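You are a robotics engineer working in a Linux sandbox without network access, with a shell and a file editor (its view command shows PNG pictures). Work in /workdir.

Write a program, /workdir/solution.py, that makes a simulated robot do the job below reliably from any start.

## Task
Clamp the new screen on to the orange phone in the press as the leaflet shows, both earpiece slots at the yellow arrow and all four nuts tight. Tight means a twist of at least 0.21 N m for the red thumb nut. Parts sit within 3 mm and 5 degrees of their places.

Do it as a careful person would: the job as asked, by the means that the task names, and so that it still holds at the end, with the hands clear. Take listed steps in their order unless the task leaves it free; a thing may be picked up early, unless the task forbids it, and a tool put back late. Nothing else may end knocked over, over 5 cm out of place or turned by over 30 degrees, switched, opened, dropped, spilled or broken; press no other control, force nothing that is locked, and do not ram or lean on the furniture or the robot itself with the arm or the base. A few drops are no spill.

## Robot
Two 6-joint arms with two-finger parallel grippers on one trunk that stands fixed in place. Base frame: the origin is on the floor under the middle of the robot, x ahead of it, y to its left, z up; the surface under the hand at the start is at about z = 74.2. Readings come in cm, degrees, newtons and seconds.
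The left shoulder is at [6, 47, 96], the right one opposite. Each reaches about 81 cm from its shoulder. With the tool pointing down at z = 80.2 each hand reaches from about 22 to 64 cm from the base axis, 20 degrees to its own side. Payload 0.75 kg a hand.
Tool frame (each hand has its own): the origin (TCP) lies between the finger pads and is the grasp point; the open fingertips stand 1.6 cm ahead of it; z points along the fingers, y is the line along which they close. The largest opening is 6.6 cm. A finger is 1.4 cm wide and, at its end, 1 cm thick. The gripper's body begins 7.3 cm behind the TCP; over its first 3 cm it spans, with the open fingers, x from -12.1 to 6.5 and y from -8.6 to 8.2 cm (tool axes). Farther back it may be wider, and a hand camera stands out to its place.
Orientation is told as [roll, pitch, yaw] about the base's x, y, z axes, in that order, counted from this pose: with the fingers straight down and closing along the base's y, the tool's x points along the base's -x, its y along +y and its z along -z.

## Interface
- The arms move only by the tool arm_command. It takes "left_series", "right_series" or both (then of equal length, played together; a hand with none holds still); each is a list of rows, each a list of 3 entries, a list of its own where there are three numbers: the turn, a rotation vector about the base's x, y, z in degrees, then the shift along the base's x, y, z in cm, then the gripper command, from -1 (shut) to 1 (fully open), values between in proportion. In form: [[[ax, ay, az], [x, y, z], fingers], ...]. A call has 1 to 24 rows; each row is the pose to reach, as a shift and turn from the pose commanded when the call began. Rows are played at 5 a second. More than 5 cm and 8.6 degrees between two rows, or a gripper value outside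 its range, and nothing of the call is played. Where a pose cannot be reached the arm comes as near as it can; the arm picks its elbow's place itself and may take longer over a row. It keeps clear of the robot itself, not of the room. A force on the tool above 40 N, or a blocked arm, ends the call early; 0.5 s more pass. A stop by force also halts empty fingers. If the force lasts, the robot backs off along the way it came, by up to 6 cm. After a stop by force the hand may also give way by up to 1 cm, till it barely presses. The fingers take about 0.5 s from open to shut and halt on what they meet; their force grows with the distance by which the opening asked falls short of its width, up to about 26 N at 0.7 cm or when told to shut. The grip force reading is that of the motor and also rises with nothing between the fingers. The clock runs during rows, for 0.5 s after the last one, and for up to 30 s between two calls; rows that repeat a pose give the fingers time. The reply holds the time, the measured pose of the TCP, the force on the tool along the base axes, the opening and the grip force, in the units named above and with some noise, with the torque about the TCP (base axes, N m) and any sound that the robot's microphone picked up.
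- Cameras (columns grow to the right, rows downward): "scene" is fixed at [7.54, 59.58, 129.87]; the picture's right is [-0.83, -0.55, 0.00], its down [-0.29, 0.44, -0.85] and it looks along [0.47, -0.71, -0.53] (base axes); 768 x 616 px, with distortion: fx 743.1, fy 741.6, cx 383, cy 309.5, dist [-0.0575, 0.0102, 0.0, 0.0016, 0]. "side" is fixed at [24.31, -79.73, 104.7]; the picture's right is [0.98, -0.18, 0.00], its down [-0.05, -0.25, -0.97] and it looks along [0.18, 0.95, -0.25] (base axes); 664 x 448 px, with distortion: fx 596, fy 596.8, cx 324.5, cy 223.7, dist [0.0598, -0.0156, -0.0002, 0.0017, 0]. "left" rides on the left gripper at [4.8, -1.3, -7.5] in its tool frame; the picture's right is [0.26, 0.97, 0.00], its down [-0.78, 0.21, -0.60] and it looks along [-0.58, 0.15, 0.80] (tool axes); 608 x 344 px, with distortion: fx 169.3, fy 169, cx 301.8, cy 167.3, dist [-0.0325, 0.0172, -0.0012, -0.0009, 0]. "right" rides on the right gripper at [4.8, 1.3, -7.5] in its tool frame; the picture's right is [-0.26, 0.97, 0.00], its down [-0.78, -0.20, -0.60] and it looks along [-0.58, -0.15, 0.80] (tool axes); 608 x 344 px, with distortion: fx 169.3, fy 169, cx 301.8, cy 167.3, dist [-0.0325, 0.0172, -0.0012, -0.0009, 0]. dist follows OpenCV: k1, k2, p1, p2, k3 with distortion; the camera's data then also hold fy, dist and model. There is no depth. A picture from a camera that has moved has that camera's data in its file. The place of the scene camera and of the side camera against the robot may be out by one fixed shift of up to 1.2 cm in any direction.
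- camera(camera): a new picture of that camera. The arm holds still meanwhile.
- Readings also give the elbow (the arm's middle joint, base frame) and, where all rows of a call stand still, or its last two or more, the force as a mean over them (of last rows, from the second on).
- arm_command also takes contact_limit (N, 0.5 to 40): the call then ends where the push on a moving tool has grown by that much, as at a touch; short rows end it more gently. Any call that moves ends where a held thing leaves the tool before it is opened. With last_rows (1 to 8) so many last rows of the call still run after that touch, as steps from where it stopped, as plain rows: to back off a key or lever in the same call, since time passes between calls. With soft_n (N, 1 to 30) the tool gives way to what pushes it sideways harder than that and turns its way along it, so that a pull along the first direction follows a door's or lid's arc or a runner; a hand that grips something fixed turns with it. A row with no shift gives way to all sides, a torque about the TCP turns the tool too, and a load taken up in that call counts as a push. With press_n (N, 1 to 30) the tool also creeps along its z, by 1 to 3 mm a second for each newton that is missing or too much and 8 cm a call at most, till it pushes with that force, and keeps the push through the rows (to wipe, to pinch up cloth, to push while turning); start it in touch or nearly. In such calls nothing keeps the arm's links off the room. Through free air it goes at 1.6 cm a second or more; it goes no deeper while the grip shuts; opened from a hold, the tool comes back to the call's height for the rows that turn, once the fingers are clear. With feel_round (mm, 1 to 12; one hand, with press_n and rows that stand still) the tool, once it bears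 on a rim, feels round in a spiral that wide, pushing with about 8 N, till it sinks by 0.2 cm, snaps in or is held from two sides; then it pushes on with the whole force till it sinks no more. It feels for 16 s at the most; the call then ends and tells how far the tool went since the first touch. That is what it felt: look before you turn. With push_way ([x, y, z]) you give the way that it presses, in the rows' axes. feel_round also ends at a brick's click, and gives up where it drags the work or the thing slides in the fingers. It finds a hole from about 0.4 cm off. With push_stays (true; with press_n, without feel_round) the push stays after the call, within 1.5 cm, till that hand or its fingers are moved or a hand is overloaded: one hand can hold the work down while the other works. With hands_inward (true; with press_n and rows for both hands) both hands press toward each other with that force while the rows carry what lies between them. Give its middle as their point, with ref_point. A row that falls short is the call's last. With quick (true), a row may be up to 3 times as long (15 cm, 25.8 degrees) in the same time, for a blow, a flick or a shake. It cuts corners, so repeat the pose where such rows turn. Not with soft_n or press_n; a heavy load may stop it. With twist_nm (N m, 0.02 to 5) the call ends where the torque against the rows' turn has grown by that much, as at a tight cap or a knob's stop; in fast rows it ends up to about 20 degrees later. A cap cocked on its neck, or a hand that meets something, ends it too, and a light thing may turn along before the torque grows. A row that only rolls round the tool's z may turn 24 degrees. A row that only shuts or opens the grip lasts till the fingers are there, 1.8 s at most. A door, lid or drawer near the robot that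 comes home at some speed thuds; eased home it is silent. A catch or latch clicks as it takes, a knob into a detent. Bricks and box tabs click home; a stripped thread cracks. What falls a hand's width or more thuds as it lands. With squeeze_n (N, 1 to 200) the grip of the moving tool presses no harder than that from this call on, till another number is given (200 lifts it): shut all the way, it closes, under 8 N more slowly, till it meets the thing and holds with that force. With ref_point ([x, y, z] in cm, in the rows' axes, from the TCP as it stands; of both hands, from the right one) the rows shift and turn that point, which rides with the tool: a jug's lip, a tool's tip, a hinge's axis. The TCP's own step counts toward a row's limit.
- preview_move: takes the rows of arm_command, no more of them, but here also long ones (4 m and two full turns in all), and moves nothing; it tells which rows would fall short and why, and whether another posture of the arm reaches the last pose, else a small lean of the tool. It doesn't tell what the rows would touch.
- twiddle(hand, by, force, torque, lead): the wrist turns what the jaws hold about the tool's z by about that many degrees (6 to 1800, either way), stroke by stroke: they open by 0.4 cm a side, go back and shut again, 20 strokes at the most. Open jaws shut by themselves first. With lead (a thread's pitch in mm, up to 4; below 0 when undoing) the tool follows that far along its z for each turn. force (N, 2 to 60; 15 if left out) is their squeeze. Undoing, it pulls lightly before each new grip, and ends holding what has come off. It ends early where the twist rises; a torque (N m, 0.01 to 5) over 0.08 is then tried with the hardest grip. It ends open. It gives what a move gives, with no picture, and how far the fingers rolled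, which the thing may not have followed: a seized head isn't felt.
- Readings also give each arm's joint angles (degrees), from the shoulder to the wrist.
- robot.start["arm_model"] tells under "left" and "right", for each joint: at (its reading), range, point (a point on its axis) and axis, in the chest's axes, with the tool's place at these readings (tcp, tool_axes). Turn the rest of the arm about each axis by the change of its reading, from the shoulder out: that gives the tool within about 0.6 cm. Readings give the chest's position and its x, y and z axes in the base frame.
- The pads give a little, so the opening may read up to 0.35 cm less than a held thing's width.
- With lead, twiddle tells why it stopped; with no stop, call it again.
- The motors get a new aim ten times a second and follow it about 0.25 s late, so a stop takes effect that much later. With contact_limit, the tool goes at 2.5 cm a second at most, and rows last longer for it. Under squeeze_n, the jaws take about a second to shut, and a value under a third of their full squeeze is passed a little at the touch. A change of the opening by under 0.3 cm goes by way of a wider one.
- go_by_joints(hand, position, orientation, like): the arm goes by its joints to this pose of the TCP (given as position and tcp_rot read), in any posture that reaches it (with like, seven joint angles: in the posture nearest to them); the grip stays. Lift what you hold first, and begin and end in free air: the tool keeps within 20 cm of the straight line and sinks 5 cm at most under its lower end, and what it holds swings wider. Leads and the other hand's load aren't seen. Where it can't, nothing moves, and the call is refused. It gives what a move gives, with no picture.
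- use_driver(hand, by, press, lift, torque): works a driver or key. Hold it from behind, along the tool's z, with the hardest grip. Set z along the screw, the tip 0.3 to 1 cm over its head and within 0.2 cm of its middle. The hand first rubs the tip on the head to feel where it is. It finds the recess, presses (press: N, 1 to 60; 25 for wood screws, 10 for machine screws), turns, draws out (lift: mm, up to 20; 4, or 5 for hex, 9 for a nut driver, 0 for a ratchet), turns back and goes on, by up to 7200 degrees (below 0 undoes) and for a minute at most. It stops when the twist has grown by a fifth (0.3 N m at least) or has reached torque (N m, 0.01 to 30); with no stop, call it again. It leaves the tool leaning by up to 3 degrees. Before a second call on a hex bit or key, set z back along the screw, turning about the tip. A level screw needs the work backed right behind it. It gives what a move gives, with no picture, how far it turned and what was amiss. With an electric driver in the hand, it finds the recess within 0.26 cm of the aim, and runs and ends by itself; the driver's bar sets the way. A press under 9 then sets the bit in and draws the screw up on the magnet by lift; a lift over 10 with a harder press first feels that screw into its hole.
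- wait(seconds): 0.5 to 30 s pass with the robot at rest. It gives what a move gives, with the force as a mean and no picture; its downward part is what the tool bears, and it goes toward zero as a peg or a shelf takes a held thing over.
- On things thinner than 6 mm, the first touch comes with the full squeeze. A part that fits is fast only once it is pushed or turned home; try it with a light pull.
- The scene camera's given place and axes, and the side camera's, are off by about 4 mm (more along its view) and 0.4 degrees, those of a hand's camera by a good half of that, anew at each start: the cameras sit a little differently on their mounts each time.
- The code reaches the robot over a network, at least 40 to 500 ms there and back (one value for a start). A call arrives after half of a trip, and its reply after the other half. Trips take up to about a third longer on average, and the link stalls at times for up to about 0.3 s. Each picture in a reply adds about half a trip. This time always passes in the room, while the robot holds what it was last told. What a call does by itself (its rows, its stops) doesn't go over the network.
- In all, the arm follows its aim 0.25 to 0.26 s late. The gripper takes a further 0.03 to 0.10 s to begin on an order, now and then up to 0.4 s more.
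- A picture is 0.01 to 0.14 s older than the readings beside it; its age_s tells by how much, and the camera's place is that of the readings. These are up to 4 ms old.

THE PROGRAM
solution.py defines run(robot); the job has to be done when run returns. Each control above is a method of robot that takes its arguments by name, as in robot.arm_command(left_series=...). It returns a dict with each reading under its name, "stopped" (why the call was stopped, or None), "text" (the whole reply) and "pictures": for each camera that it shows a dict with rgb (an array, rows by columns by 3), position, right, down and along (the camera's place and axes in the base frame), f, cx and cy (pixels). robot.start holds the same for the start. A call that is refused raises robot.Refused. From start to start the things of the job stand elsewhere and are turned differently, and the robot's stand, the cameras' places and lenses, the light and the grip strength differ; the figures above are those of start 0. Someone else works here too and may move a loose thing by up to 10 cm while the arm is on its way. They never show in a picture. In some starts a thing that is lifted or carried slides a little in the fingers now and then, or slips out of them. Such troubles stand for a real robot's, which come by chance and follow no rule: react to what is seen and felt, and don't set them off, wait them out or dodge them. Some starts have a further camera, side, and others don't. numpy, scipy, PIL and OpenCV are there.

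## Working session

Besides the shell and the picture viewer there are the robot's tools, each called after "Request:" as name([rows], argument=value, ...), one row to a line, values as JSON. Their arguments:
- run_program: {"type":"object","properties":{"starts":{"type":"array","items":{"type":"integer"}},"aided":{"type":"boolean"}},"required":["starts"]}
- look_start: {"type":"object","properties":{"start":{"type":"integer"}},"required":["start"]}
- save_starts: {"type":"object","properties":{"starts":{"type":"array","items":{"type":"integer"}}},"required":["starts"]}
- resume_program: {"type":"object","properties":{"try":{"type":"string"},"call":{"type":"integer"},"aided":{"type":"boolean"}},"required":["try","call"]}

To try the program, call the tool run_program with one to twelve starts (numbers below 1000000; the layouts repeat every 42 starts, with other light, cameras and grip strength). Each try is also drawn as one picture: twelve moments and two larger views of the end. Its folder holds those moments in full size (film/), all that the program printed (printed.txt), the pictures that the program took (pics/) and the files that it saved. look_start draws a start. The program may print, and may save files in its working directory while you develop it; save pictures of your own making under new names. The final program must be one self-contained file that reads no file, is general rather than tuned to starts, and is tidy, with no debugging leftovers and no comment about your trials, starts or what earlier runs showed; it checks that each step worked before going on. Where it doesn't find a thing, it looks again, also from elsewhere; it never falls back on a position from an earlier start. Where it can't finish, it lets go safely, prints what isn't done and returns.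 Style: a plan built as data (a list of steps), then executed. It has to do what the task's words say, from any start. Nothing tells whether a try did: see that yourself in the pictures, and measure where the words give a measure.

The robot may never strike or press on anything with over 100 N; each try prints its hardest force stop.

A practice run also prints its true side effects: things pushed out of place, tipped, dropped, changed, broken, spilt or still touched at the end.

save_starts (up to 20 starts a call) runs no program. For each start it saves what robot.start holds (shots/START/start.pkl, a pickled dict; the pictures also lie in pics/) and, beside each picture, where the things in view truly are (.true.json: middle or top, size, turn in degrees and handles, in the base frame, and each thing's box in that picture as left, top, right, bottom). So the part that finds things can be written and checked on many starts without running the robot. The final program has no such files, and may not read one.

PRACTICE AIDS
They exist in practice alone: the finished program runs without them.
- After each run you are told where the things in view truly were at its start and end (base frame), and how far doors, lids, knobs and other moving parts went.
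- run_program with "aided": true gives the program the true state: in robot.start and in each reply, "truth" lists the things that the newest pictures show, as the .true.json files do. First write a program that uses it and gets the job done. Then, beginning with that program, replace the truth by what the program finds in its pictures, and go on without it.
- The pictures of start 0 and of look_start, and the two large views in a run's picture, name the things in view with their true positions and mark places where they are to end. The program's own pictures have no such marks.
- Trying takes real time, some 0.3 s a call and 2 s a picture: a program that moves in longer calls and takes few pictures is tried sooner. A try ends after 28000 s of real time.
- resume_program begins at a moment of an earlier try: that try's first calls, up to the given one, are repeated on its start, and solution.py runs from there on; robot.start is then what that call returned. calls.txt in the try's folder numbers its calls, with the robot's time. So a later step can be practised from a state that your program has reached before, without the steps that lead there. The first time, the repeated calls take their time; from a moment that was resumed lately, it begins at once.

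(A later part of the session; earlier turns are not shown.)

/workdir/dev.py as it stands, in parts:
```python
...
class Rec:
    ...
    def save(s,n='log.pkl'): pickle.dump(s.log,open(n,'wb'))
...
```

```bash
cd /workdir && sed -n 1250,1660p solution.py
```

```text
    def easiest_at(k, legs, poses, costs):
        ways = [(*easiest(poses[j][k], costs[j, k], room, legs[j].grip.hold.opening), legs[j])
                for j in np.argsort(costs[:, k].min(1))[:4]]
        return min(ways, key=lambda way: way[0])

    detours = RELAY_COST + 0.02 * np.linalg.norm(np.array(spots)[:, :2, 3] - start[:2, 3], axis=1)
    bounds = detours + sides[0][2].min((0, 2)) + sides[1][2].min((0, 2))
    best = np.inf, None, None
    for k in np.argsort(bounds)[:80]:
        if bounds[k] >= best[0]:
            break
        (first, twin, leg), (second, _, _) = (easiest_at(k, *side) for side in sides)
        if detours[k] + first + second < best[0]:
            best = detours[k] + first + second, leg, spun(spots[k], TWINS[part][twin])
    return best


def plan_drag(arms, part, place, room, mat, perched, limit):
    """How to slide a flat part to where taking it costs less than a limit: (arm, grip, its motions), or None.

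    One that is perched on its rest stays on it."""
    grips = [grip for grip in GRIPS[part] if not grip.cant]
    takes, costs = np.array([grip.take for grip in grips]), [grip.cost for grip in grips]
    centre, slides = place[:3, 3], []
    for length, heading, angle in product([0.5] if perched else [2, 4, 6, 9], range(0, 360, 30), range(-40, 41, 20)):
        shift = length * turn([0, 0, heading])[:, 0]
        motions = np.array([flat(*centre + share * shift, share * angle) @ pose(at=-centre)
                            for share in np.linspace(0, 1, 13)])
        end = motions[-1] @ place
        end = end if perched else flat(*end[:2, 3], TABLE, yaw_of(end))
        if (perched or room.is_free(part, end, mat)) and not any(room.bars(part, m @ place) for m in motions[2:]):
            ease = min((arm.strain(end @ takes) + costs).min() for arm in arms)
            slides.append((ease + 0.3 * length + abs(angle) / 30, motions))
    for _, motions in sorted((slide for slide in slides if slide[0] < limit), key=lambda slide: slide[0]):
        ways = [(arm.strain(motions @ place @ grip.take).max() + grip.cost, arm, grip)
                for arm, grip in product(arms, DRAGS[part])]
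        for _, arm, grip in sorted((way for way in ways if way[0] < np.inf), key=lambda way: way[0]):
            if all(room.clearance(tool, grip.hold.opening, graze=True) > 0.3 for tool in motions @ place @ grip.take):
                return arm, grip, motions
    return None


@dataclass
class Stroke:
    """How an arm turns a nut: its grip, the tool's heading at the start, and how far it can go clockwise."""
    arm: Arm
    grip: Grip
    start: float
    sweep: float
    merit: float
    at: float = 0.0     # how far it has gone,
    taken: float = 0.0  # and where it took the nut


def plan_stroke(arms, stud, room):
    """The longest and most upright clockwise stroke about a stud."""
    step = 5.0
    angles = np.arange(180, -180, -step)
    strokes = []
    for arm, lean in product(arms, range(-35, 36, 5)):
        grip = make_grip(TURNING, lean)
        tools = np.array([spun(stud, angle) @ grip.keep for angle in angles])
        _, _, elbow, _, _, roll = (arm.link.inverse(tools)[0] - arm.world.values[arm.joints]).T
        fine = (arm.strain(tools) < 2.0) & (elbow > STRAIGHTEST + 12)
        fine[fine] = [room.clearance(tool, TURNING.opening, graze=True) > 0.3 for tool in tools[fine]]
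        length = 0
        for k in range(2 * len(angles)):
            j = k % len(angles)
            length = length + 1 if fine[j] and fine[j - 1] and abs(roll[j] - roll[j - 1]) < 30 else 0
            shaky = elbow[np.arange(j - length, j + 1)].min() < STEADY
            merit = length * (0.6 if shaky else 1.0) / (1 + grip.cost)
            strokes.append(Stroke(arm, grip, angles[j] + step * length, step * length, merit))
    return max(strokes, key=lambda stroke: stroke.merit)


# ------------------------------------------------------------------ skills

NUDGED = np.array([0.25, 0.25, 0.02, 0.1, 0.1, 1.5])    # how far a loose thing may shift unnoticed,
SLID = np.array([0.15, 0.03, 0.15, 0.6, 2.0, 0.6])      # a held one (in the tool's axes),
JOSTLED = np.array([0.04, 0.04, 0.0, 0.0, 0.0, 0.2])    # the press,
SHOVED = np.array([1.0, 1.0, 0.0, 0.0, 0.0, 4.0])       # the press after a slip of the fingers,
SETTLED = np.array([0.02, 0.02, 0.02, 0.1, 0.1, 0.1])   # and a thing in the press
MAT_EDGE = 0.15                                         # a thing on the mat's edge stands tipped by it
OUTPOSTS = ((36, 16, 93, -25, 0), (44, 14, 90, -75, 12), (38, 4, 89, 10, 0))
FAR_OUTPOSTS = ((50, 24, 90, -40, 15), (40, 30, 90, 60, 0), (52, 8, 91, -40, 30), (34, 10, 91, 150, 0))


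class Trouble(Exception):
    """A step didn't work out."""


@dataclass
class Seat:
    """A place in the press, the height of the ledge beside it, where to hover over it, and its play."""
    place: np.ndarray
    ledge: float
    hover: float
    play: float


SEATS = {'phone': Seat(flat(0, 0, 1.85, 0), DECK, 0.8, 0.18), 'screen': Seat(flat(0, 0, 2.4, 0), 2.68, 0.55, 0.2),
         'plate': Seat(flat(0, 0, 2.9, 0), DECK, 2.1, 0.25)}
STUD_SEATS = [Seat(flat(x, y, 4.58, 0), 4.0, 0.5, 0.16) for x, y in STUDS]


def outpost(hand, x, y, z, yaw, lean=0):
    """A tool pose given for the left hand, or its mirror image for the right one."""
    side = 1 if hand == 'left' else -1
    return pose(turn([0, 0, side * yaw]) @ turn([0, -lean, 0]) @ DOWN_TOOL, (x, side * y, z))


def corners_of(part):
    """Points of a part that tell whether it is in its place."""
    return np.c_[box(-5.5, 5.5, -3, 3), np.zeros(4)] if part.period else np.array([(0, 0, 0), (0, 0, 1.0)])


class Hands:
    """Moving about, finding things, picking them up and setting them down."""

    def __init__(self, robot):
        self.world = World()
        self.arms = {hand: Arm(robot, hand, self.world) for hand in ('left', 'right')}
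        self.eyes = Eyes(robot, self.world, self.arms)
        self.parked = set()
        self.seated = {}   # the things in the press, with their seats
        self.handled = {}  # the things that have been taken up, with the seats they are meant for
        self.mat = None    # the part of the table that is known to be level and clear of other work
        self.home = None   # where the press stood when it was loaded
        self.view, self.press_seen = None, False  # the last look of a hand's camera

    # ---- moving about

    def room(self, *without):
        return Room(self.world, self.eyes.known - set(without))

    def active(self):
        return [arm for arm in self.arms.values() if arm not in self.parked]

    def park(self, arm):
        if arm not in self.parked:
            self.travel(arm, outpost(arm.hand, 30, 40, 97, -35), alone=False)
            self.parked.add(arm)

    def stand_back(self):
        """Bring the arms to where they began, which leaves the fixed cameras a free view."""
        away = [arm for arm in self.arms.values() if np.abs(arm.q - arm.first).max() > 3]
        for arm in away:
            self.park(arm)
        for arm in away:
            self.travel(arm, arm.place(arm.first), alone=False)

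    def rise(self, arm, height):
        arm.line(raised(arm.place(), height), pace=0.8)

    def travel(self, arm, goal, alone=True):
        """Go to a pose by the joints, rising over what is in the way, and come down on it from above."""
        if alone:
            for other in self.active():
                if other is not arm:
                    self.park(other)
        self.parked.discard(arm)
        room, opening = self.room(arm.holds), max(arm.width, arm.opening)
        solids = PARTS[arm.holds].solids if arm.holds else []
        load = [(solid, self.world.place(arm.holds, arm.tool)) for solid in solids]
        end, pace = arm.solve(goal), 2.0 if arm.holds else 3.5
        count = int(max(np.abs(end - arm.q).max() / 2.2, np.linalg.norm(gap(arm.place(), goal)[:3])) / pace) + 3
        shares = np.linspace(0, 1, count + 1)
        shares = 0.5 * shares + 0.25 * (1 - np.cos(np.pi * shares))
        tools = [arm.place(arm.q + share * (end - arm.q)) for share in shares]
        lifts = np.array([next((lift for lift in np.arange(0, 16, 0.7)
                                if room.clearance(raised(tool, lift), opening, load) > 1.4), 16) for tool in tools])
        spots = np.array([tool[:3, 3] for tool in tools])
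        apart = np.linalg.norm(spots[:, None] - spots, axis=2)
        lifts = np.maximum((lifts - 0.7 * np.maximum(apart - 2.5, 0)).max(1), 0)
        if lifts[0] > 0.3:
            arm.line(raised(tools[0], lifts[0]), pace=1.5, hold=0)
            self.check(arm)
        arm.follow([arm.solve(raised(tool, lift)) for tool, lift in zip(tools[1:], lifts[1:])])
        self.check(arm)
        if lifts[-1] > 0.3:
            arm.line(goal)
            self.check(arm)

    @staticmethod
    def check(arm):
        if arm.stopped:
            raise Trouble(f'the {arm.hand} arm was stopped: {arm.stopped}')

    # ---- looking

    def watch(self, arm, name):
        """Look with a hand's camera at the press, and at the thing in hand or ahead; that must be where believed."""
        view = self.view = self.eyes.look(arm.camera)
        self.world.loosen('press', JOSTLED)
        self.press_seen = 'press' in self.eyes.known and self.watch_press(view, name)
        spread = SLID if name == arm.holds else SETTLED if name in self.seated else NUDGED
        tipping = np.degrees(MAT_EDGE / PARTS[name].radius) * (spread is NUDGED)
        for more in (spread, 3 * spread + (0, 0, MAT_EDGE / 2 * (spread is NUDGED), tipping, tipping, 0)):
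            self.world.loosen(name, more)
            if self.eyes.track(view, name):
                return
        if name in self.seated and self.eyes.shows(view, name) < 0.4:
            raise Trouble(f'the {name} is out of sight')
        if name in self.seated and not self.press_seen:
            name = 'press'
        if name != arm.holds:
            self.doubt(name)
        raise Trouble(f'the {name} is not where it was')

    def watch_press(self, view, but):
        """Follow the press and the things in it but one; tells whether any of them was seen."""
        seen = False
        for name in self.seated:
            if name != but and PARTS[name] in (PLATE, NUT) and self.eyes.shows(view, name) > 0.5:
                self.world.loosen(name, SETTLED)
                seen = self.eyes.track(view, name) or seen
        if self.eyes.shows(view, 'press') > 0.12:
            seen = self.eyes.track(view, 'press') or self.eyes.regain_press(view, SHOVED) or seen
        return seen

    def review(self, view, but):
        """Bring the other loose things in plain view up to date."""
        for name in sorted(self.eyes.known - set(self.seated) - {but, 'press', 'rest'}):
            if self.eyes.shows(view, name) > 0.7:
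                self.world.loosen(name, NUDGED)
                if not self.eyes.track(view, name):
                    self.eyes.search(view, name, [(self.world.place(name)[:3, 3], 12, LYING)])

    def align(self, arm, name, goal, points, tolerance, move):
        """Move till some points of the tool meet a goal that is worked out anew after each look."""
        def miss():
            misses = carry(goal(), points) - carry(arm.place(), points)
            return max(np.linalg.norm(misses[:, :2], axis=1).max(), np.abs(misses[:, 2]).max() / 3.5)

        for _ in range(3):
            self.watch(arm, name)
            first = miss()
            for attempt in range(6):
                if miss() < tolerance * (1 + 0.15 * attempt):
                    break
                move(goal())
                self.check(arm)
            if first < 0.8:
                break
        if miss() > 0.5:
            raise Trouble(f'the {arm.hand} hand does not come to its place by the {name}')

    def descend(self, arm, name, opening, goal, height):
        """Line the open fingers up at some height over a goal by a thing, and come down to it."""
        def above():
            return raised(goal(), height)

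        arm.opening = opening
        self.travel(arm, above())
        self.align(arm, name, above, [(0, 0, 1.6)], 0.2, arm.line)
        arm.line(goal(), pace=0.6)
        self.check(arm)

    def forget(self, name):
        self.eyes.known.discard(name)
        self.seated.pop(name, None)
        self.world.rehang(name, None)

    def doubt(self, name):
        """Forget a thing, and don't believe the camera that found it there a second time."""
        self.eyes.disproved.append(self.eyes.finds[name])
        self.forget(name)

    def areas(self, name):
        """Where a thing that isn't known may be."""
        areas = [((50, 0, TABLE), 45, LYING)]
        if name == 'screen':
            areas = [((50, 0, TABLE + level), 45, PERCHED) for level in (REST_HEIGHT, 0)]
        if name in self.world.values and name != 'press':
            x, y, z = self.world.place(name)[:3, 3]
            areas += [((x, y, level), 8, ASKEW) for level in np.arange(TABLE + 0.6, min(z + 0.6, TABLE + 5.5), 1.1)]
        if name in self.handled:
            areas.append(((self.world.place('press') @ self.handled[name].place)[:3, 3], 2, ASKEW))
        return areas

    def vantages(self, outposts):
        """Views from the fixed cameras, with the arms out of the way, and then from both hands."""
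        self.stand_back()
        for camera in self.eyes.fixed:
            yield self.eyes.look(camera)
        for arm, post in product(self.arms.values(), outposts):
            self.travel(arm, outpost(arm.hand, *post))
            view = self.eyes.look(arm.camera)
            self.eyes.sight_fingers(view)
            yield view

    def views_nearby(self):
        for arm in self.active():
            while arm.place()[2, 3] < TABLE + 13 and not arm.stopped:
                self.rise(arm, 4)
                yield self.eyes.look(arm.camera)

    def find(self, name):
        """Look for a thing from one place after another, unless it is known."""
        if name in self.eyes.known:
            return
        for view in chain(self.views_nearby(), self.vantages(OUTPOSTS + FAR_OUTPOSTS)):
            if 'press' in self.eyes.known:
                self.watch_press(view, name)
            if name == 'press' and self.handled:
                self.eyes.regain_press(view, 4 * SHOVED)
            else:
                self.eyes.search(view, name, self.areas(name))
            if name in self.eyes.known:
                return
        self.eyes.disproved.clear()
        raise Trouble(f'the {name} is nowhere to be seen')

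    # ---- picking up and setting down

    def note_rest(self):
        """The screen's rest can't be seen under it, but shows in how high it lies."""
        screen = self.world.place('screen')
        if 'screen' not in self.handled and screen[2, 3] > TABLE + REST_HEIGHT / 2:
            self.world.put('rest', None, flat(*screen[:2, 3], TABLE, yaw_of(screen)), LYING)
            self.eyes.known.add('rest')

    def pick(self, leg, name, seat):
        """Take a thing up, unless a close look shows that it lies in its seat already."""
        arm, grip, hold = leg.arm, leg.grip, leg.grip.hold
        self.seated.pop(name, None)
        self.world.rehang(name, None)
        self.eyes.turn_round(name, leg.twin)

        def goal(lift=0.0):
            return raised(self.room(name).resting(self.world.place(name) @ grip.take, hold), lift)

        top = carry(self.world.place(name), PARTS[name].cloud)[:, 2].max()
        hover = top + 0.5 - tip_heights(goal(), hold.opening).min()
        arm.opening = hold.opening
        self.travel(arm, goal(hover + 3))
        self.watch(arm, name)
        self.review(self.view, name)
        if self.eyes.lead.get(name, 0) < 0:
            raise Trouble(f'the {name} lies the other way round')
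        arm.line(goal(hover))
        self.check(arm)
        tips = [(0, side * hold.width / 2 * bool(PARTS[name].period), 1.6) for side in (1, -1)]
        self.align(arm, name, lambda: goal(hover), tips, 0.15, arm.settle)
        if self.sits(name, seat):
            return
        arm.line(goal(0.3), pace=0.5)
        for _ in range(3):
            arm.line(goal(), pace=0.5, free=False)
            if arm.push < 6 and not arm.stopped:
                arm.square()
            self.watch(arm, name)
            if gap(goal(), arm.place())[2] < 0.12:
                break
        too_high = tip_heights(self.world.place(arm.tool, name), hold.width).max() > hold.ceiling + 0.1
        if too_high or np.linalg.norm(gap(goal(), arm.place())[:3]) > 0.6:
            raise Trouble(f'the fingers did not get round the {name}')
        arm.grip(SHUT, hold.squeeze)
        if name == 'screen':
            self.note_rest()
        self.take_over(arm, name, seat, hold)
        squaring = gap(inv(grip.take), inv(grip.keep))
        self.world.loosen(name, (0.1, 0.2, 0.1, 1.5, 1.5, 2.0) + 0.3 * np.abs(squaring))
        self.world.values[name] = self.world.values[name] @ grip.take @ inv(grip.keep)
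        self.rise(arm, 2.0)
        self.check_hold(arm)

    def drag(self, name, seat, limit):
        """Slide a flat thing by its top to where it is easier to take; tells whether there was such a place."""
        self.note_rest()
        part, place = PARTS[name], self.world.place(name)
        perched = ('rest' in self.eyes.known
                   and np.linalg.norm(self.world.place(name, 'rest')[:3, 3] - REST_HEIGHT * UP) < 1)
        plan = part in DRAGS and plan_drag(self.arms.values(), part, place, self.room(name), self.mat, perched, limit)
        if not plan:
            return False
        arm, grip, motions = plan

        def goal(lift=1.5):
            return raised(self.world.place(name) @ grip.take, lift)

        arm.opening = grip.hold.opening
        self.travel(arm, goal(4))
        self.watch(arm, name)
        self.align(arm, name, goal, [(0, 0, 1.6)], 0.3, arm.line)
        arm.line(goal(-0.8), pace=0.4, free=False)
        self.check(arm)
        self.handled[name] = seat
        offset = pose(at=self.world.place(name)[:3, 3] - place[:3, 3])
        arm.follow([arm.solve(offset @ motion @ inv(offset) @ goal(-0.8)) for motion in motions[1:]], free=False)
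        self.world.values[name] = offset @ motions[-1] @ inv(offset) @ self.world.place(name)
        self.forget(name)
        self.check(arm)
        self.rise(arm, 2)
        self.find(name)
        return True

    def dislodge(self, name, seat):
        """Pinch a nut that offers no proper hold, however it lies, and leave it where there is more room."""
        def as_upright():
            return pose(at=carry(self.world.place(name), NUT_MIDDLE) - 1.15 * UP)

        room = self.room(name)
        leg = min(ways_to_take(self.arms.values(), NUT, as_upright(), room, GRIPS[NUT]), key=lambda leg: leg.cost)
        arm, hold, take = leg.arm, leg.grip.hold, flat(0, 0, 0, leg.twin) @ leg.grip.take
        spot = relayed_carry(NUT, as_upright(), [leg], [leg], room.free_spots(NUT_WITH_ROOM, self.mat), room)[2]
        if spot is None:
            self.doubt(name)
            raise Trouble(f'the {name} is out of reach')
        self.descend(arm, name, hold.opening, lambda: room.resting(as_upright() @ take, hold), 3.2)
```

```bash
cd /workdir && sed -n 1660,2080p solution.py
```

```text
        self.descend(arm, name, hold.opening, lambda: room.resting(as_upright() @ take, hold), 3.2)
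        arm.pinch(hold.squeeze)
        self.take_over(arm, name, seat, replace(hold, width=arm.width))
        self.rise(arm, 2.0)
        self.travel(arm, raised(spot @ leg.grip.keep, 2.5))
        arm.line(raised(spot @ leg.grip.keep, 0.2), pace=0.5, free=False)
        self.forget(self.let_go(arm))
        self.find(name)

    def take_over(self, arm, name, seat, hold):
        """From now on a thing moves with the fingers that have shut on it."""
        self.handled[name] = seat
        self.world.rehang(name, arm.tool)
        arm.holds, arm.hold, arm.fetched = name, hold, arm.q

    def check_hold(self, arm):
        name = arm.holds
        self.check(arm)
        if abs(arm.width - arm.hold.width) > 0.5:
            raise Trouble(f'the {name} is not in the hand')
        self.watch(arm, name)
        if tip_heights(self.world.place(arm.tool, name), arm.width).max() > arm.hold.ceiling + 0.1:
            raise Trouble(f'the {name} hangs too low in the fingers')

    def misfit(self, name, seat):
        """How far a thing is from a seat in the press: sideways, and upward."""
        place, part = self.world.place(name, 'press'), PARTS[name]
        if part.period:
            place = spun(place, wrap(yaw_of(place), 360 / len(TWINS[part])) - yaw_of(place))
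        misses = carry(place, corners_of(part)) - carry(seat.place, corners_of(part))
        return np.linalg.norm(misses[:, :2], axis=1).max(), misses[:, 2].max()

    def on_stud(self, name, seat):
        """Whether a nut has sunk over the top of a seat's stud."""
        aside, above = self.misfit(name, seat)
        return PARTS[name] is NUT and aside < 0.6 and -1.3 < above < -0.1

    def sits(self, name, seat):
        """Whether a thing lies in a seat; if so, it counts as a part of the press from now on."""
        aside, above = self.misfit(name, seat)
        if (aside < seat.play + 0.05 and -1.3 < above < 0.2) or self.on_stud(name, seat):
            self.world.rehang(name, 'press')
            self.seated[name] = seat
        return name in self.seated

    def lower(self, arm, seat):
        """Bring the held thing down on its seat in the press."""
        name = arm.holds
        part, keep = PARTS[name], self.world.place(arm.tool, name)
        cost, twin = seating(arm, part, seat, self.world.place('press'), keep, arm.width, self.room(name))
        if cost == np.inf:
            raise Trouble(f'the {name} cannot be seated as it is held')

        def goal(lift=0.0):
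            tool = self.world.place('press') @ spun(seat.place, twin) @ self.world.place(arm.tool, name)
            return over_ledge(raised(tool, lift), arm.width, TABLE + seat.ledge + 0.3 * (lift > 0))

        self.travel(arm, goal(seat.hover + 2.0))
        self.check_hold(arm)
        if arm.strain(goal()) == np.inf:
            raise Trouble(f'the {name} cannot be seated as it is held')
        if not self.press_seen:
            if self.eyes.shows(self.view, 'press') > 0.12:
                self.forget('press')
            raise Trouble('the press is not to be seen in its place')
        for _ in range(7):
            arm.line(goal(seat.hover))
            self.check(arm)
            points = carry(self.world.place(name, arm.tool), corners_of(part))
            self.align(arm, name, lambda: goal(seat.hover), points, 0.08, arm.settle)
            arm.line(raised(goal(), -0.25), pace=0.4, free=False)
            self.check(arm)
            if gap(goal(), arm.place())[2] > 0.15:
                arm.jiggle()
                self.check(arm)
            self.watch(arm, name)
            home = self.misfit(name, seat)[0] < seat.play and gap(goal(), arm.place())[2] < 0.25
            if home or self.on_stud(name, seat):
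                return
        raise Trouble(f'the {name} does not go into its place')

    def let_go(self, arm):
        name, arm.holds = arm.holds, None
        self.world.rehang(name, None)
        arm.grip(min(WIDEST, arm.width + 1.0))
        self.rise(arm, 3.5)
        return name

    def put_back(self, arm):
        """Leave the held thing where it was taken."""
        self.travel(arm, raised(arm.place(arm.fetched), 2.5))
        arm.line(arm.place(arm.fetched), pace=0.5, free=False)
        self.forget(self.let_go(arm))

    def set_aside(self, arm):
        """Lay the held thing down on the mat, where it can be taken up well for its seat."""
        name, seat, arms = arm.holds, self.handled[arm.holds], self.arms.values()
        part, room, keep, lie = PARTS[name], self.room(name), self.world.place(arm.tool, name), np.eye(4)
        if arm.hold is TIPPING:  # on its side, from where another quarter turn stands it up
            part, lie = NUT_ON_SIDE, min((spun(ON_SIDE, a) for a in range(0, 360, 5)), key=lambda m: (m @ keep)[2, 2])
            nexts = [Leg(0.0, other, replace(grip, keep=spun(ON_SIDE, twin) @ grip.keep), 0)
                     for other, grip, twin in product(arms, GRIPS[NUT], (90, 270)) if grip.lean in (-50, -45, 40)]
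        else:
            nexts = ways_to_put(arms, part, seat, self.world.place('press'), room)
        held = [Leg(0.0, arm, Grip(arm.hold, 0, lie @ keep, lie @ keep), 0)]
        spots, start = room.free_spots(part, self.mat), self.world.place(name)
        spot = relayed_carry(part, start, held, nexts, spots, room)[2]
        spot = relayed_carry(part, start, held, held, spots, room)[2] if spot is None else spot
        if spot is None:
            raise Trouble(f'there is no room to set the {name} down')
        tool = over_ledge(spot @ lie @ keep, arm.width + 2, TABLE)
        self.travel(arm, raised(tool, 2.5))
        self.check_hold(arm)
        tool = over_ledge(spot @ lie @ self.world.place(arm.tool, name), arm.width + 2, TABLE)
        arm.line(raised(tool, -0.25), pace=0.5, free=False)
        place = self.world.place(name) @ inv(lie)
        self.let_go(arm)
        self.world.put(name, None, flat(*place[:2, 3], TABLE, yaw_of(place)) @ lie, (0.5, 0.5, *LYING[2:5], 3))
        self.watch(arm, name)


# --------------------------------------------------------------------- job

PITCH = 0.125
NUT_DOWN = 3.92    # a nut this high is just short of the plate,
NUT_CAUGHT = 4.25  # and one below this has surely caught its thread;
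BEARING = 0.2      # till then the hand bears down on it by so much
HOMING = 0.4       # the press creeps under a turning hand, which then pulls it back by so much
HARD_GRIP = 40
LOOSE = 0.24       # N m as read: the wrist's friction alone may show as much
TIGHT = 0.45       # the 0.21 asked for, that friction and a margin
FIRM = 0.34        # enough too, where a weak grip slips at it
STIFFNESS = 0.012  # N m for each degree, once a nut bears on the plate
GIVE = 40          # how far the hand turns on a nut that doesn't move
TIPPED = 0.2       # the share of a lone nut's way down that only tips the plate over the screen's edge


class Job(Hands):
    """The steps of the job."""

    def survey(self):
        """Find everything, and learn how the arms and the cameras truly stand."""
        names = [name for name in PARTS if name != 'rest']
        for view in self.vantages(OUTPOSTS):
            for name in names:
                if name not in self.eyes.known:
                    self.eyes.search(view, name, self.areas(name))
                elif self.eyes.shows(view, name) > 0.5:
                    self.eyes.track(view, name)
        for name in names:
            self.find(name)
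        if abs(self.eyes.lead['press']) < 0.5:
            raise Trouble('the arrow on the press was not seen')
        self.eyes.turn_round('press', 180 * (self.eyes.lead['press'] < 0))
        self.note_rest()
        x, y, _ = self.room().points[:-1].T
        self.mat = Solid(prism(box(x.min(), x.max(), y.min(), y.max()), TABLE - 1, TABLE + 9))

    def route(self, name, seat):
        """The easiest way to a seat: (cost, the leg that takes the thing, whether it is set down on the way, name)."""
        if name in MARKS:
            self.eyes.turn_round(name, 180 * (self.eyes.lead[name] < 0))
        part, room, start = PARTS[name], self.room(name), self.world.place(name)
        arms = self.arms.values()
        takes = ways_to_take(arms, part, start, room, GRIPS[part])
        puts = ways_to_put(arms, part, seat, self.world.place('press'), room)
        routes = [(*direct_carry(takes, puts), False, name)]
        if routes[0][0] > RELAY_COST + 1:
            spots = room.free_spots(part, self.mat)
            routes.append((*relayed_carry(part, start, takes, puts, spots, room)[:2], True, name))
        if part is NUT and start[2, 2] < 0.7:
            leg = min(ways_to_take(arms, part, start, room, TIPPING_GRIPS), key=lambda leg: leg.cost)
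            routes.append((leg.cost + 4 * RELAY_COST, leg, True, name))
        return min(routes, key=lambda route: route[0])

    def bring(self, names, seat):
        """See that one of some like things lies in a seat, and give its name."""
        self.find('press')
        for name in names:
            self.find(name)
            if self.sits(name, seat):
                return name
        names = [name for name in names if self.misfit(name, seat)[0] < 2.6] or names
        for _ in range(6):
            cost, leg, relayed, name = min((self.route(name, seat) for name in names), key=lambda route: route[0])
            hardness = leg.cost if cost < np.inf else np.inf
            if hardness > HARD_TAKE and self.drag(name, seat, hardness - 1):
                continue
            if cost == np.inf and name in NUTS:
                self.dislodge(name, seat)
                continue
            if cost == np.inf:
                self.doubt(name)
                raise Trouble(f'the {name} is out of reach')
            self.pick(leg, name, seat)
            if name in self.seated:
                return name
            if not relayed:
                break
            self.set_aside(leg.arm)
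            names = [name]
        else:
            raise Trouble(f'no grip takes the {name} to its place')
        self.lower(leg.arm, seat)
        self.let_go(leg.arm)
        self.world.rehang(name, 'press')
        self.world.values[name][2, 3] = min(self.world.values[name][2, 3], seat.place[2, 3] + 0.1)
        self.world.loosen(name, (0.1, 0.1, 0.2, 1.5, 1.5, 1))
        self.watch(leg.arm, name)
        if not self.sits(name, seat):
            raise Trouble(f'the {name} does not lie in its place')
        return name

    def lay(self, name):
        self.bring([name], SEATS[name])
        self.home = self.world.place('press')

    # ---- the nuts

    def nut_on(self, stud):
        return next((name for name, seat in self.seated.items() if seat is STUD_SEATS[stud]), None)

    def nut_height(self, name):
        return self.world.place(name, 'press')[2, 3]

    def stroke_pose(self, name, stroke, angle):
        """The tool round a nut on its stud, so many degrees into a stroke."""
        nut = flat(*self.world.place(name, 'press')[:3, 3], stroke.start - angle)
        return self.world.place('press') @ nut @ stroke.grip.keep

    def reach_round(self, name):
        """Bring open fingers round a nut on its stud, ready for a stroke."""
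        stud = self.world.place('press') @ flat(*self.seated[name].place[:2, 3], NUT_DOWN, 0)
        stroke = plan_stroke(self.arms.values(), stud, self.room(name))
        if not stroke.sweep:
            raise Trouble(f'there is no room to turn the {name}')
        self.descend(stroke.arm, name, TURNING.opening, lambda: self.stroke_pose(name, stroke, 0), 2.2)
        return stroke

    def swing(self, name, stroke, end, pace):
        """Turn the hand about a stud to an angle of its stroke, by so many degrees a row."""
        arm = stroke.arm
        bearing = BEARING * (arm.opening == SHUT and self.nut_height(name) > NUT_CAUGHT)
        start = arm.solve(self.stroke_pose(name, stroke, stroke.at))
        offset = (arm.q - start) * (arm.opening == SHUT)
        if bearing:
            arm.line(raised(arm.place(), -bearing), free=False, hold=0)
        if stroke.grip.lean:
            angles = np.linspace(stroke.at, end, int(abs(end - stroke.at) / min(pace, 7)) + 2)[1:]
            path = [arm.solve(raised(self.stroke_pose(name, stroke, angle), -bearing)) + offset for angle in angles]
            arm.follow(path, free=arm.opening != SHUT)
        else:
            arm.roll(end - stroke.at, pace)
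        stroke.at = end
        self.check_fingers(name, stroke)

    def stray(self, name, stroke):
        """How far the hand is to the side of where its stroke should have it."""
        return gap(self.stroke_pose(name, stroke, stroke.at), stroke.arm.place())[:2]

    def check_fingers(self, name, stroke):
        arm = stroke.arm
        self.check(arm)
        pinching = arm.opening == SHUT and abs(arm.width - TURNING.width) > 0.4
        if pinching or np.linalg.norm(self.stray(name, stroke)) > 1.4:
            raise Trouble(f'the fingers are not on the {name}')

    def take_nut(self, name, stroke, angle, squeeze):
        """Swing the open fingers to an angle of the stroke and shut them on the nut."""
        arm = stroke.arm
        if angle != stroke.at:
            arm.line(self.stroke_pose(name, stroke, stroke.at), hold=0)  # it may have sunk or strayed on the nut
            self.swing(name, stroke, angle, 21)
        self.align(arm, name, lambda: self.stroke_pose(name, stroke, angle), [(0, 0, 1.6)], 0.16, arm.line)
        arm.pinch(squeeze)
        self.check_fingers(name, stroke)
        stroke.taken = angle
        crept = gap(self.home @ self.world.place(name, 'press'), self.world.place(name))[:2]
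        if np.linalg.norm(crept) > 0.8 and not stroke.grip.lean:
            arm.urge(-HOMING * unit([*crept, 0]))

    def leave_nut(self, name, stroke):
        """Open the fingers, and give the turn made since they shut."""
        stroke.arm.grip(TURNING.opening)
        angle = stroke.at - stroke.taken
        self.world.values[name][2, 3] -= PITCH * angle / 360
        self.world.loosen(name, (0, 0, 0.01 + 0.2 * PITCH * abs(angle) / 360, 0, 0, 0))
        self.world.loosen('press', 3 * JOSTLED)
        return angle

    def fit_nut(self, stud):
        """See that a nut is on a stud and run down to just short of the plate, and give its name."""
        self.find('press')
        name = self.nut_on(stud) or self.bring([name for name in NUTS if name not in self.seated], STUD_SEATS[stud])
        if self.nut_height(name) < NUT_DOWN + 0.15:
            return name
        stroke, turned = self.reach_round(name), 0.0
        while turned < 3600:
            self.take_nut(name, stroke, 0, TURNING.squeeze)
            left = (self.nut_height(name) - NUT_DOWN) * 360 / PITCH
            self.swing(name, stroke, np.clip(left, 0, stroke.sweep), 16)
            firm = stroke.arm.twist > TIGHT
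            turned += self.leave_nut(name, stroke)
            if left - stroke.at < 60 or firm:
                self.rise(stroke.arm, 3)
                return name
        raise Trouble(f'the {name} does not go down its stud')

    def drive(self, name, stroke):
        """Turn a nut in steps, short ones as its twist grows, till it is tight; gives the turn and the twists."""
        arm, turned, twists = stroke.arm, 0.0, []
        while turned < 2000:
            self.take_nut(name, stroke, 0, HARD_GRIP)
            start, tight, slipping = self.stray(name, stroke), False, False
            while stroke.at < stroke.sweep and not (tight or slipping):
                step = (TIGHT - max(twists[-2:])) / STIFFNESS if turned + stroke.at >= GIVE else 0
                self.swing(name, stroke, min(stroke.at + np.clip(step, 5, 28), stroke.sweep), 10)
                twists.append(arm.twist)
                slipping = np.linalg.norm(self.stray(name, stroke) - start) > 0.6
                tight = twists[-1] > TIGHT or np.count_nonzero(np.array(twists[-12:]) > FIRM) > 2
            turned += self.leave_nut(name, stroke)
            if tight:
                return turned, np.array(twists)
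        raise Trouble(f'the {name} does not get tight')

    def level(self, stud):
        """Bring a nut to where it bears on the plate while that lies flat: down till it is tight, then back."""
        name = self.fit_nut(stud)
        stroke = self.reach_round(name)
        back = TIPPED * self.drive(name, stroke)[0] + 2 * GIVE
        while back > 1:
            self.take_nut(name, stroke, min(back, stroke.sweep), HARD_GRIP)
            self.swing(name, stroke, 0, 10)
            back += self.leave_nut(name, stroke)
        self.rise(stroke.arm, 3)

    def tighten_nut(self, stud, strictly):
        """Tighten a nut, and tell whether it was tight already: then its twist leaps up at once."""
        name = self.fit_nut(stud)
        stroke = self.reach_round(name)
        twists = self.drive(name, stroke)[1]
        self.rise(stroke.arm, 3)
        rising = twists[:np.argmax(twists > 0.8 * (min(twists.max(), TIGHT) if strictly else FIRM))]
        return len(rising) < GIVE / 5 and np.count_nonzero(rising > LOOSE) < 2

    def tighten(self, order):
        """Go round the nuts till the last one that moved has left the others tight."""
        settled = 0
        for visit, stud in enumerate(order * 6):
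            settled = settled + 1 if self.tighten_nut(stud, strictly=visit < 2 * len(order)) else 1
            if settled == len(order):
                return
        raise Trouble('the nuts keep giving')

    # ---- setbacks

    def recover(self, blindly):
        """Get back to empty hands, clear of the work."""
        for arm in self.active():
            name = arm.holds
            if name and abs(arm.width - arm.hold.width) > 0.5:
                arm.holds = None
                self.forget(name)
            if arm.holds:
                self.rise(arm, 1.5)
                (self.put_back if blindly else self.set_aside)(arm)
            else:
                arm.grip(arm.opening or min(WIDEST, arm.width + 1.2))
                self.rise(arm, 2.5)

    def withdraw(self):
        for arm in self.active():
            self.park(arm)


@dataclass
class Step:
    what: str
    act: Callable
    args: tuple = ()


PLAN = [Step('find the parts', Job.survey),
        Step('lay the phone in the press', Job.lay, ('phone',)),
        Step('lay the screen on the phone', Job.lay, ('screen',)),
        Step('lay the plate on the screen', Job.lay, ('plate',)),
        *(Step(f'screw a nut on to stud {stud + 1}', Job.fit_nut, (stud,)) for stud in range(4)),
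        Step('level the plate', Job.level, (3,)),
        Step('tighten the nuts crosswise', Job.tighten, ((2, 1, 0, 3),)),
        Step('take the hands away', Job.withdraw)]
TRIES = 8


def attempt(robot, what, act, *args):
    try:
        act(*args)
    except (Trouble, robot.Refused) as trouble:
        print(f'{what}: {trouble}')
        return False
    return True


def carry_out(robot, job, plan):
    for done, step in enumerate(plan):
        for _ in range(TRIES):
            if attempt(robot, step.what, step.act, job, *step.args):
                break
            for blindly in (False, True, True):
                if attempt(robot, 'recover', job.recover, blindly):
                    break
        else:
            attempt(robot, 'withdraw', job.withdraw)
            print('Not done: ' + '; '.join(step.what for step in plan[done:]))
            return
    print('Done.')


def run(robot):
    carry_out(robot, Job(robot), PLAN)
```

```bash
cd /workdir && cp solution.py final_v1.py && ls runs/043_start301/pics | grep png | sed -n 18,110p | tr '\n' ' '; echo; sed -n 80,190p runs/043_start301/calls.txt | awk '{printf "%s:%s:%s ", $1,$2,substr($4,1,1)}'; echo; cat hooks.py | head -80; cat x_check.py | head -60; cat sm lg
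```

```text
043_left.png 049_left.png 053_left.png 058_left.png 061_left.png 067_left.png 070_left.png 077_left.png 079_left.png 089_left.png 093_left.png 099_left.png 1003_left.png 1007_left.png 101_left.png 1027_left.png 1029_left.png 1044_left.png 1046_left.png 1056_left.png 1059_left.png 106_left.png 1073_left.png 1076_left.png 109_left.png 114_left.png 116_left.png 123_left.png 126_left.png 131_left.png 133_left.png 138_left.png 141_left.png 145_left.png 148_left.png 154_left.png 157_left.png 163_left.png 167_left.png 171_left.png 173_left.png 178_left.png 181_left.png 185_left.png 187_left.png 194_left.png 197_left.png 202_left.png 204_left.png 208_left.png 211_left.png 216_left.png 218_left.png 222_left.png 225_left.png 230_left.png 232_left.png 236_left.png 239_left.png 244_left.png 246_left.png 248_left.png 251_left.png 255_left.png 258_left.png 261_left.png 264_left.png 268_left.png 270_left.png 277_left.png 280_left.png 284_left.png 286_left.png 289_left.png 293_left.png 297_left.png 299_left.png 303_left.png 306_left.png 311_left.png 313_left.png 317_left.png 320_left.png 324_left.png 326_left.png 330_left.png 333_left.png 339_right.png 341_right.png 344_right.png 347_right.png 352_right.png 354_right.png 
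80:154.0:a 81:154.1:c 82:156.6:a 83:157.8:a 84:158.9:a 85:159.0:c 86:161.1:a 87:162.5:a 88:162.7:c 89:163.9:a 90:165.4:a 91:166.9:a 92:167.0:c 93:168.7:a 94:168.8:c 95:171.3:a 96:173.5:a 97:175.8:a 98:178.1:a 99:179.3:a 100:179.5:c 101:182.2:a 102:184.0:a 103:184.2:c 104:185.2:a 105:186.9:a 106:190.1:a 107:190.2:c 108:192.1:a 109:192.2:c 110:194.7:a 111:196.0:a 112:197.1:a 113:197.2:c 114:199.2:a 115:200.7:a 116:200.8:c 117:202.1:a 118:203.6:a 119:205.1:a 120:205.2:c 121:206.8:a 122:207.0:c 123:209.4:a 124:211.7:a 125:214.0:a 126:216.2:a 127:217.5:a 128:217.6:c 129:218.9:a 130:219.0:c 131:221.5:a 132:223.8:a 133:226.1:a 134:228.3:a 135:229.6:a 136:229.7:c 137:231.4:a 138:233.2:a 139:233.4:c 140:234.4:a 141:236.1:a 142:238.8:a 143:239.0:c 144:240.8:a 145:240.9:c 146:243.4:a 147:244.7:a 148:245.9:a 149:246.1:c 150:248.1:a 151:249.6:a 152:249.7:c 153:250.9:a 154:252.4:a 155:253.8:a 156:254.0:c 157:255.7:a 158:255.9:c 159:258.3:a 160:260.6:a 161:262.8:a 162:265.1:a 163:266.4:a 164:266.5:c 165:268.0:a 166:269.8:a 167:270.0:c 168:271.0:a 169:272.7:a 170:275.6:a 171:275.7:c 172:277.6:a 173:277.8:c 174:280.2:a 175:281.7:a 176:282.7:a 177:282.9:c 178:284.9:a 179:286.4:a 180:286.5:c 181:287.8:a 182:289.2:a 183:290.7:a 184:290.8:c 185:292.3:a 186:292.4:c 187:294.9:a 188:297.1:a 189:298.4:a 190:298.5:c 
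"""Development only: logging and overlays wrapped round the program's classes."""
import pickle,time,traceback,sys
from dev import Rec
LOG=[];KEEP=[];PICS={}
def tilt_of(m): return np.degrees(np.arccos(min(1.0,abs(m[2,2]))))
def P(*a):
    LOG.append(' '.join(f'{x:.2f}' if isinstance(x,float) else str(np.round(x,2)).replace('  ',' ') if isinstance(x,np.ndarray) else str(x) for x in a))
def overlay_(view,items,scale=2):
    a=cv2.resize(view.rgb[...,::-1].astype(np.uint8),None,fx=scale,fy=scale,interpolation=cv2.INTER_CUBIC)
    for part,M,also in items:
        if not part.outlines: continue
        Q=carry(M,part.edges(carry(inv(M),view.pose[:3,3]))[0]); u=view.pixels(Q)
        for x,s in zip(u,view.sees(Q,also)):
            if s: cv2.circle(a,tuple(((x+.5)*scale*16-8).astype(int)),12,(0,255,0),-1,shift=4)
    return a
np.set_printoptions(suppress=True,linewidth=200)
STATE={'n':0,'fit':None}
_fit=fit_edges
def fit_edges(*a,**k):
    f=_fit(*a,**k)
    if STATE['fit'] is None or f.worth()>STATE['fit'].worth(): STATE['fit']=f
    return f
_look=Eyes.look
def look(s,camera):
    v=_look(s,camera); STATE['n']+=1; PICS[STATE['n']]=STATE['rec'].log[-1][2]['pictures'][camera]; STATE['view']=v; v.n=STATE['n']; return v
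Eyes.look=look
_track=Eyes.track
def track(s,view,name,*a,**k):
    STATE['fit']=None; before=s.world.place(name,view.camera); ok=_track(s,view,name,*a,**k); f=STATE['fit']
    P(f'   v{view.n}',view.camera,name,'ok' if ok else 'FAIL',f'{f.match:.2f} {f.count}/{f.total}',f'{np.linalg.norm(gap(before,s.world.place(name,view.camera))[:3]):.2f}')
    if ok and name in MARKS: LOG[-1]+=f' lead {s.lead[name]:.2f}'
    if ok: KEEP.append((view.n,view.camera,name,s.world.place(name,view.camera),getattr(s.arms.get(view.camera),'width',0),s.world.parents[name]))
    if not ok: cv2.imwrite(f'fail_{view.n:03d}_{name.replace(" ","")}.jpg',overlay_(view,[(PARTS[name],f.place,s.in_the_way(name))]))
    return ok
Eyes.track=track
_regain=Eyes.regain_press
def regain(s,view,spread):
    STATE['fit']=None; before=s.world.place('press'); ok=_regain(s,view,spread); f=STATE['fit']; P(f'   v{view.n} REGAIN',ok,f'{f.match:.2f} {f.count}/{f.total}',gap(before,s.world.place('press'))[[0,1,5]]); return ok
Eyes.regain_press=regain
def shot(job,tag):
    v=STATE['view']; v.pose=job.world.place(v.camera)
    cv2.imwrite(f'm_{v.n:03d}_{tag}.jpg',overlay_(v,[(PARTS[n],job.world.place(n),job.eyes.in_the_way(n)) for n in job.eyes.known]))
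def NOW(): return f'#{len(STATE["rec"].log)-1} t={STATE["rec"].last["time_s"]:.0f}'
def mark(s,tag,*a):
    w=s.world; o=STATE['rec'].last
    if tag=='step': checkpoint(s,str(STATE.setdefault('step',0))); STATE['step']+=1; LOG[-1]+=' STEP '+a[0]+f' t={o["time_s"]:.0f}'; return
    if tag=='route':
        c,leg,rel,name=a; g=leg and leg.grip
        P(NOW(),'route',name,w.place(name)[:3,3],f'yaw {yaw_of(w.place(name)):.0f} cost',float(c),'relay' if rel else '',*([leg.arm.hand,'lean',g.lean,'skew',turn_vector((g.take@inv(g.keep))[:3,:3]).round(0),'w',g.hold.width] if leg else [])); return
    if tag=='urge': P(NOW(),'  URGE',a[0]); return
    if tag=='plan': P(NOW(),'stroke',a[0].arm.hand,'lean',a[0].grip.lean,'sweep',a[0].sweep); return
    if tag=='twist':
        arm,name,made,st=a; P(NOW(),'  twist',name,f'{made:.0f}','z',s.nut_height(name),'Mz',arm.twist,'w',arm.width,'F',np.array(o[arm.hand+'_contact_force']).round(0),'P',w.place('press')[:2,3],f'{yaw_of(w.place("press")):.1f}',(st or '')[:60]); return
    if tag=='tight':
        arm,name,angle,tw,st=a; P(NOW(),'  tight',name,f'{angle:.0f} z',s.nut_height(name),f's{np.linalg.norm(st):.1f}','w',arm.width,'G',o[arm.hand+'_grasp_force'],'P',w.place('press')[:2,3],f'{yaw_of(w.place("press")):.1f}',' '.join(f'{100*t:.0f}' for t in tw[-14:])); return
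    arm,name,goal=a
    P(NOW(),tag,name,'miss',gap(goal,arm.place()).round(2),'w',arm.width,'Fz',o[arm.hand+'_contact_force'][2],'tips',tip_heights(w.place(arm.tool,name),arm.width),*(['in press',gap(np.eye(4),w.place(name,'press'))] if tag in('hover','seated','left') else [f'z {w.place(name)[2,3]-TABLE:.2f} tilt {tilt_of(w.place(name)):.1f}'])); shot(s,tag)
Hands.mark=mark
_align=Hands.align
def align(s,arm,name,goal,*a,**k):
    n=STATE['n']; c=len(STATE['rec'].log); _align(s,arm,name,goal,*a,**k); n=STATE['n']-n; c=len(STATE['rec'].log)-c-n
    if n>1 or c>2: P('  align',gap(goal(),arm.place())[:3],'looks',n,'moves',c)
Hands.align=align
_settle=Arm.settle
SETTLES=[]
def settle(s,goal,*a,**k):
    q0=s.q.copy(); aim0=s.aim.copy(); q=s.solve(goal); r=_settle(s,goal,*a,**k); SETTLES.append((s.hand,q0,aim0,q,s.q.copy(),s.aim.copy(),gap(goal,s.place()),s.holds)); return r
Arm.settle=settle
_attempt=attempt
def attempt(robot,what,act,*args):
    try: act(*args)
    except (Trouble,robot.Refused) as t: P(NOW(),'TROUBLE',what,':',str(t)[:200]); print(str(t)[:60]); return False
    return True
def checkpoint(job,tag):
    rec=STATE['rec']
    d={'values':job.world.values,'parents':job.world.parents,'slots':job.world.slots,'cov':job.world.cov,'parked':[a.hand for a in job.parked],
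       'arms':{h:{k:v for k,v in a.__dict__.items() if k not in('robot','world','link','hold')} for h,a in job.arms.items()},'start':STATE['start0'],
       'handled':{n:s.place for n,s in job.handled.items()},'seated':{n:s.place for n,s in job.seated.items()},'home':job.home,'mat':job.mat and job.mat.corners,'finds':job.eyes.finds,'known':job.eyes.known,'lead':job.eyes.lead}
    pickle.dump(d,open(f'ck_{tag}.pkl','wb'))
    P('CHECKPOINT',tag,'call',len(rec.log)-1+STATE.get('base',0))
def nut_truth(r,arm):
    T=r.camera(camera=arm.hand).get('truth',[]); p=arm.place()[:2,3]
    n=min((t for t in T if t['name']=='red thumb nut'),key=lambda t:np.linalg.norm(np.array(t['centre'][:2])-p),default=None)
    pr=[t['yaw'] for t in T if t['name'] in('screen press','clear press plate')]
    return n and n['yaw']-(pr[0] if pr else 0)
def main(r):
    job=Job(r); carry_out(r,job,PLAN[:-1]); checkpoint(job,'end')
    if len(job.seated)==7:
      for stud in (3,2,1,0):
        name=job.nut_on(stud); stroke=job.reach_round(name); arm=stroke.arm; y0=nut_truth(r,arm); job.take_nut(name,stroke,0,HARD_GRIP); line=[]; y1=nut_truth(r,arm)
        for j in range(12):
            job.swing(name,stroke,min(stroke.sweep,4*j+4),5); y=nut_truth(r,arm); line.append(f'{arm.twist:.2f}:{wrap(y0-y,180):.0f}' if y is not None and y0 is not None else f'{arm.twist:.2f}')
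            if arm.twist>0.55 or (y is not None and y0 is not None and wrap(y0-y,180)>4): break
        P('CHECK',stud,'lean',stroke.grip.lean,' '.join(line)); job.leave_nut(name,stroke); job.rise(arm,3)
    job.withdraw()
#!/bin/bash
# sm RUN_START : troubles, steps, tightening
d=$(ls -d /workdir/runs/$1*|head -1); grep 'STEP' $d/log.txt | sed 's/.*call \([0-9]*\) .* t=\(.*\)/#\1 \2s/' | tr '\n' ' '; echo " fails $(grep -c FAIL $d/log.txt)"
grep 'TROUBLE\|CHECK \|Traceback\|Error\|'"${2:-  tight}" $d/log.txt | sed 's/  */ /g; s/ G [0-9.]* P [^]]*]//; s/ w [0-9.]*//' | cut -c1-${W:-150}
#!/bin/bash
# lg RUN_START [pattern to drop]
grep -v '^  File\|^    [a-z~^]\|^ *[~^]' /workdir/runs/$1*/log.txt | grep -v "${2:-  v.* ok }" | uniq -f2 | cut -c1-${W:-170}
```

```bash
cd /workdir && cat > m301.py <<'E'
from PIL import Image
import sys
fs=['116','123','126','131','133','138','141','145']
ims=[Image.open(f'runs/043_start301/pics/{f}_left.png').convert('RGB') for f in fs]
W,H=ims[0].size
o=Image.new('RGB',(W*2,H*4))
for k,i in enumerate(ims): o.paste(i,((k%2)*W,(k//2)*H))
o.save('m301.png')
E
python m301.py; sed -n 80,140p hooks.py
```

```text
    P('CHECKPOINT',tag,'call',len(rec.log)-1+STATE.get('base',0))
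def restore(rec,path):
    d=pickle.load(open(path,'rb')); rec.start=STATE['start0']=d['start']; job=Job(rec); w=job.world
    w.values,w.parents,w.slots,w.cov=d['values'],d['parents'],d['slots'],d['cov']; job.eyes.known,job.eyes.lead=d['known'],d['lead']; job.eyes.finds=d.get('finds',{n:('',np.zeros(3)) for n in PARTS}); job.parked={job.arms[h] for h in d['parked']}
    job.seated={n:min(list(SEATS.values())+STUD_SEATS,key=lambda s:np.abs(s.place-p).sum()) for n,p in d['seated'].items()}; job.handled={n:min(list(SEATS.values())+STUD_SEATS,key=lambda s:np.abs(s.place-p).sum()) for n,p in d.get('handled',d['seated']).items()}; job.home=d.get('home'); job.mat=None if d['mat'] is None else Solid(d['mat'])
    for h,a in job.arms.items():
        a.__dict__.update(d['arms'][h]); q=a.q.copy(); a.read(rec.r.start); a.aim=a.aim+(a.q-q)*(np.abs(a.q-q).max()>1.5); a.stopped=None
    if 'press' in w.slots: w.loosen('press',(.3,.3,0,0,0,2))
    return job
def devrun(robot,main):
    rec=STATE['rec']=Rec(robot); STATE['start0']=robot.start
    try: main(rec)
    except Exception: LOG.append(traceback.format_exc()); print(LOG[-1][-300:])
    finally:
        if STATE.get('keep'): pickle.dump((KEEP,PICS),open('keep.pkl','wb'))
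        pickle.dump(SETTLES,open('settles.pkl','wb'))
        open('log.txt','w').write('\n'.join(LOG)+'\n')
        pickle.dump([(n,k,{a:b for a,b in o.items() if a!='pictures'}) for n,k,o in rec.log],open('log.pkl','wb'))
def main(r):
    if RESUME:
        job=restore(r,f'/workdir/runs/{RESUME[0]}/ck_{RESUME[1]}.pkl'); STATE['step']=RESUME[1]; STATE['base']=RESUME[2]
    else: job=Job(r)
    carry_out(r,job,PLAN[RESUME[1] if RESUME else 0:STOP])
    checkpoint(job,'end')
import glob
def run(robot): devrun(robot,main)
```

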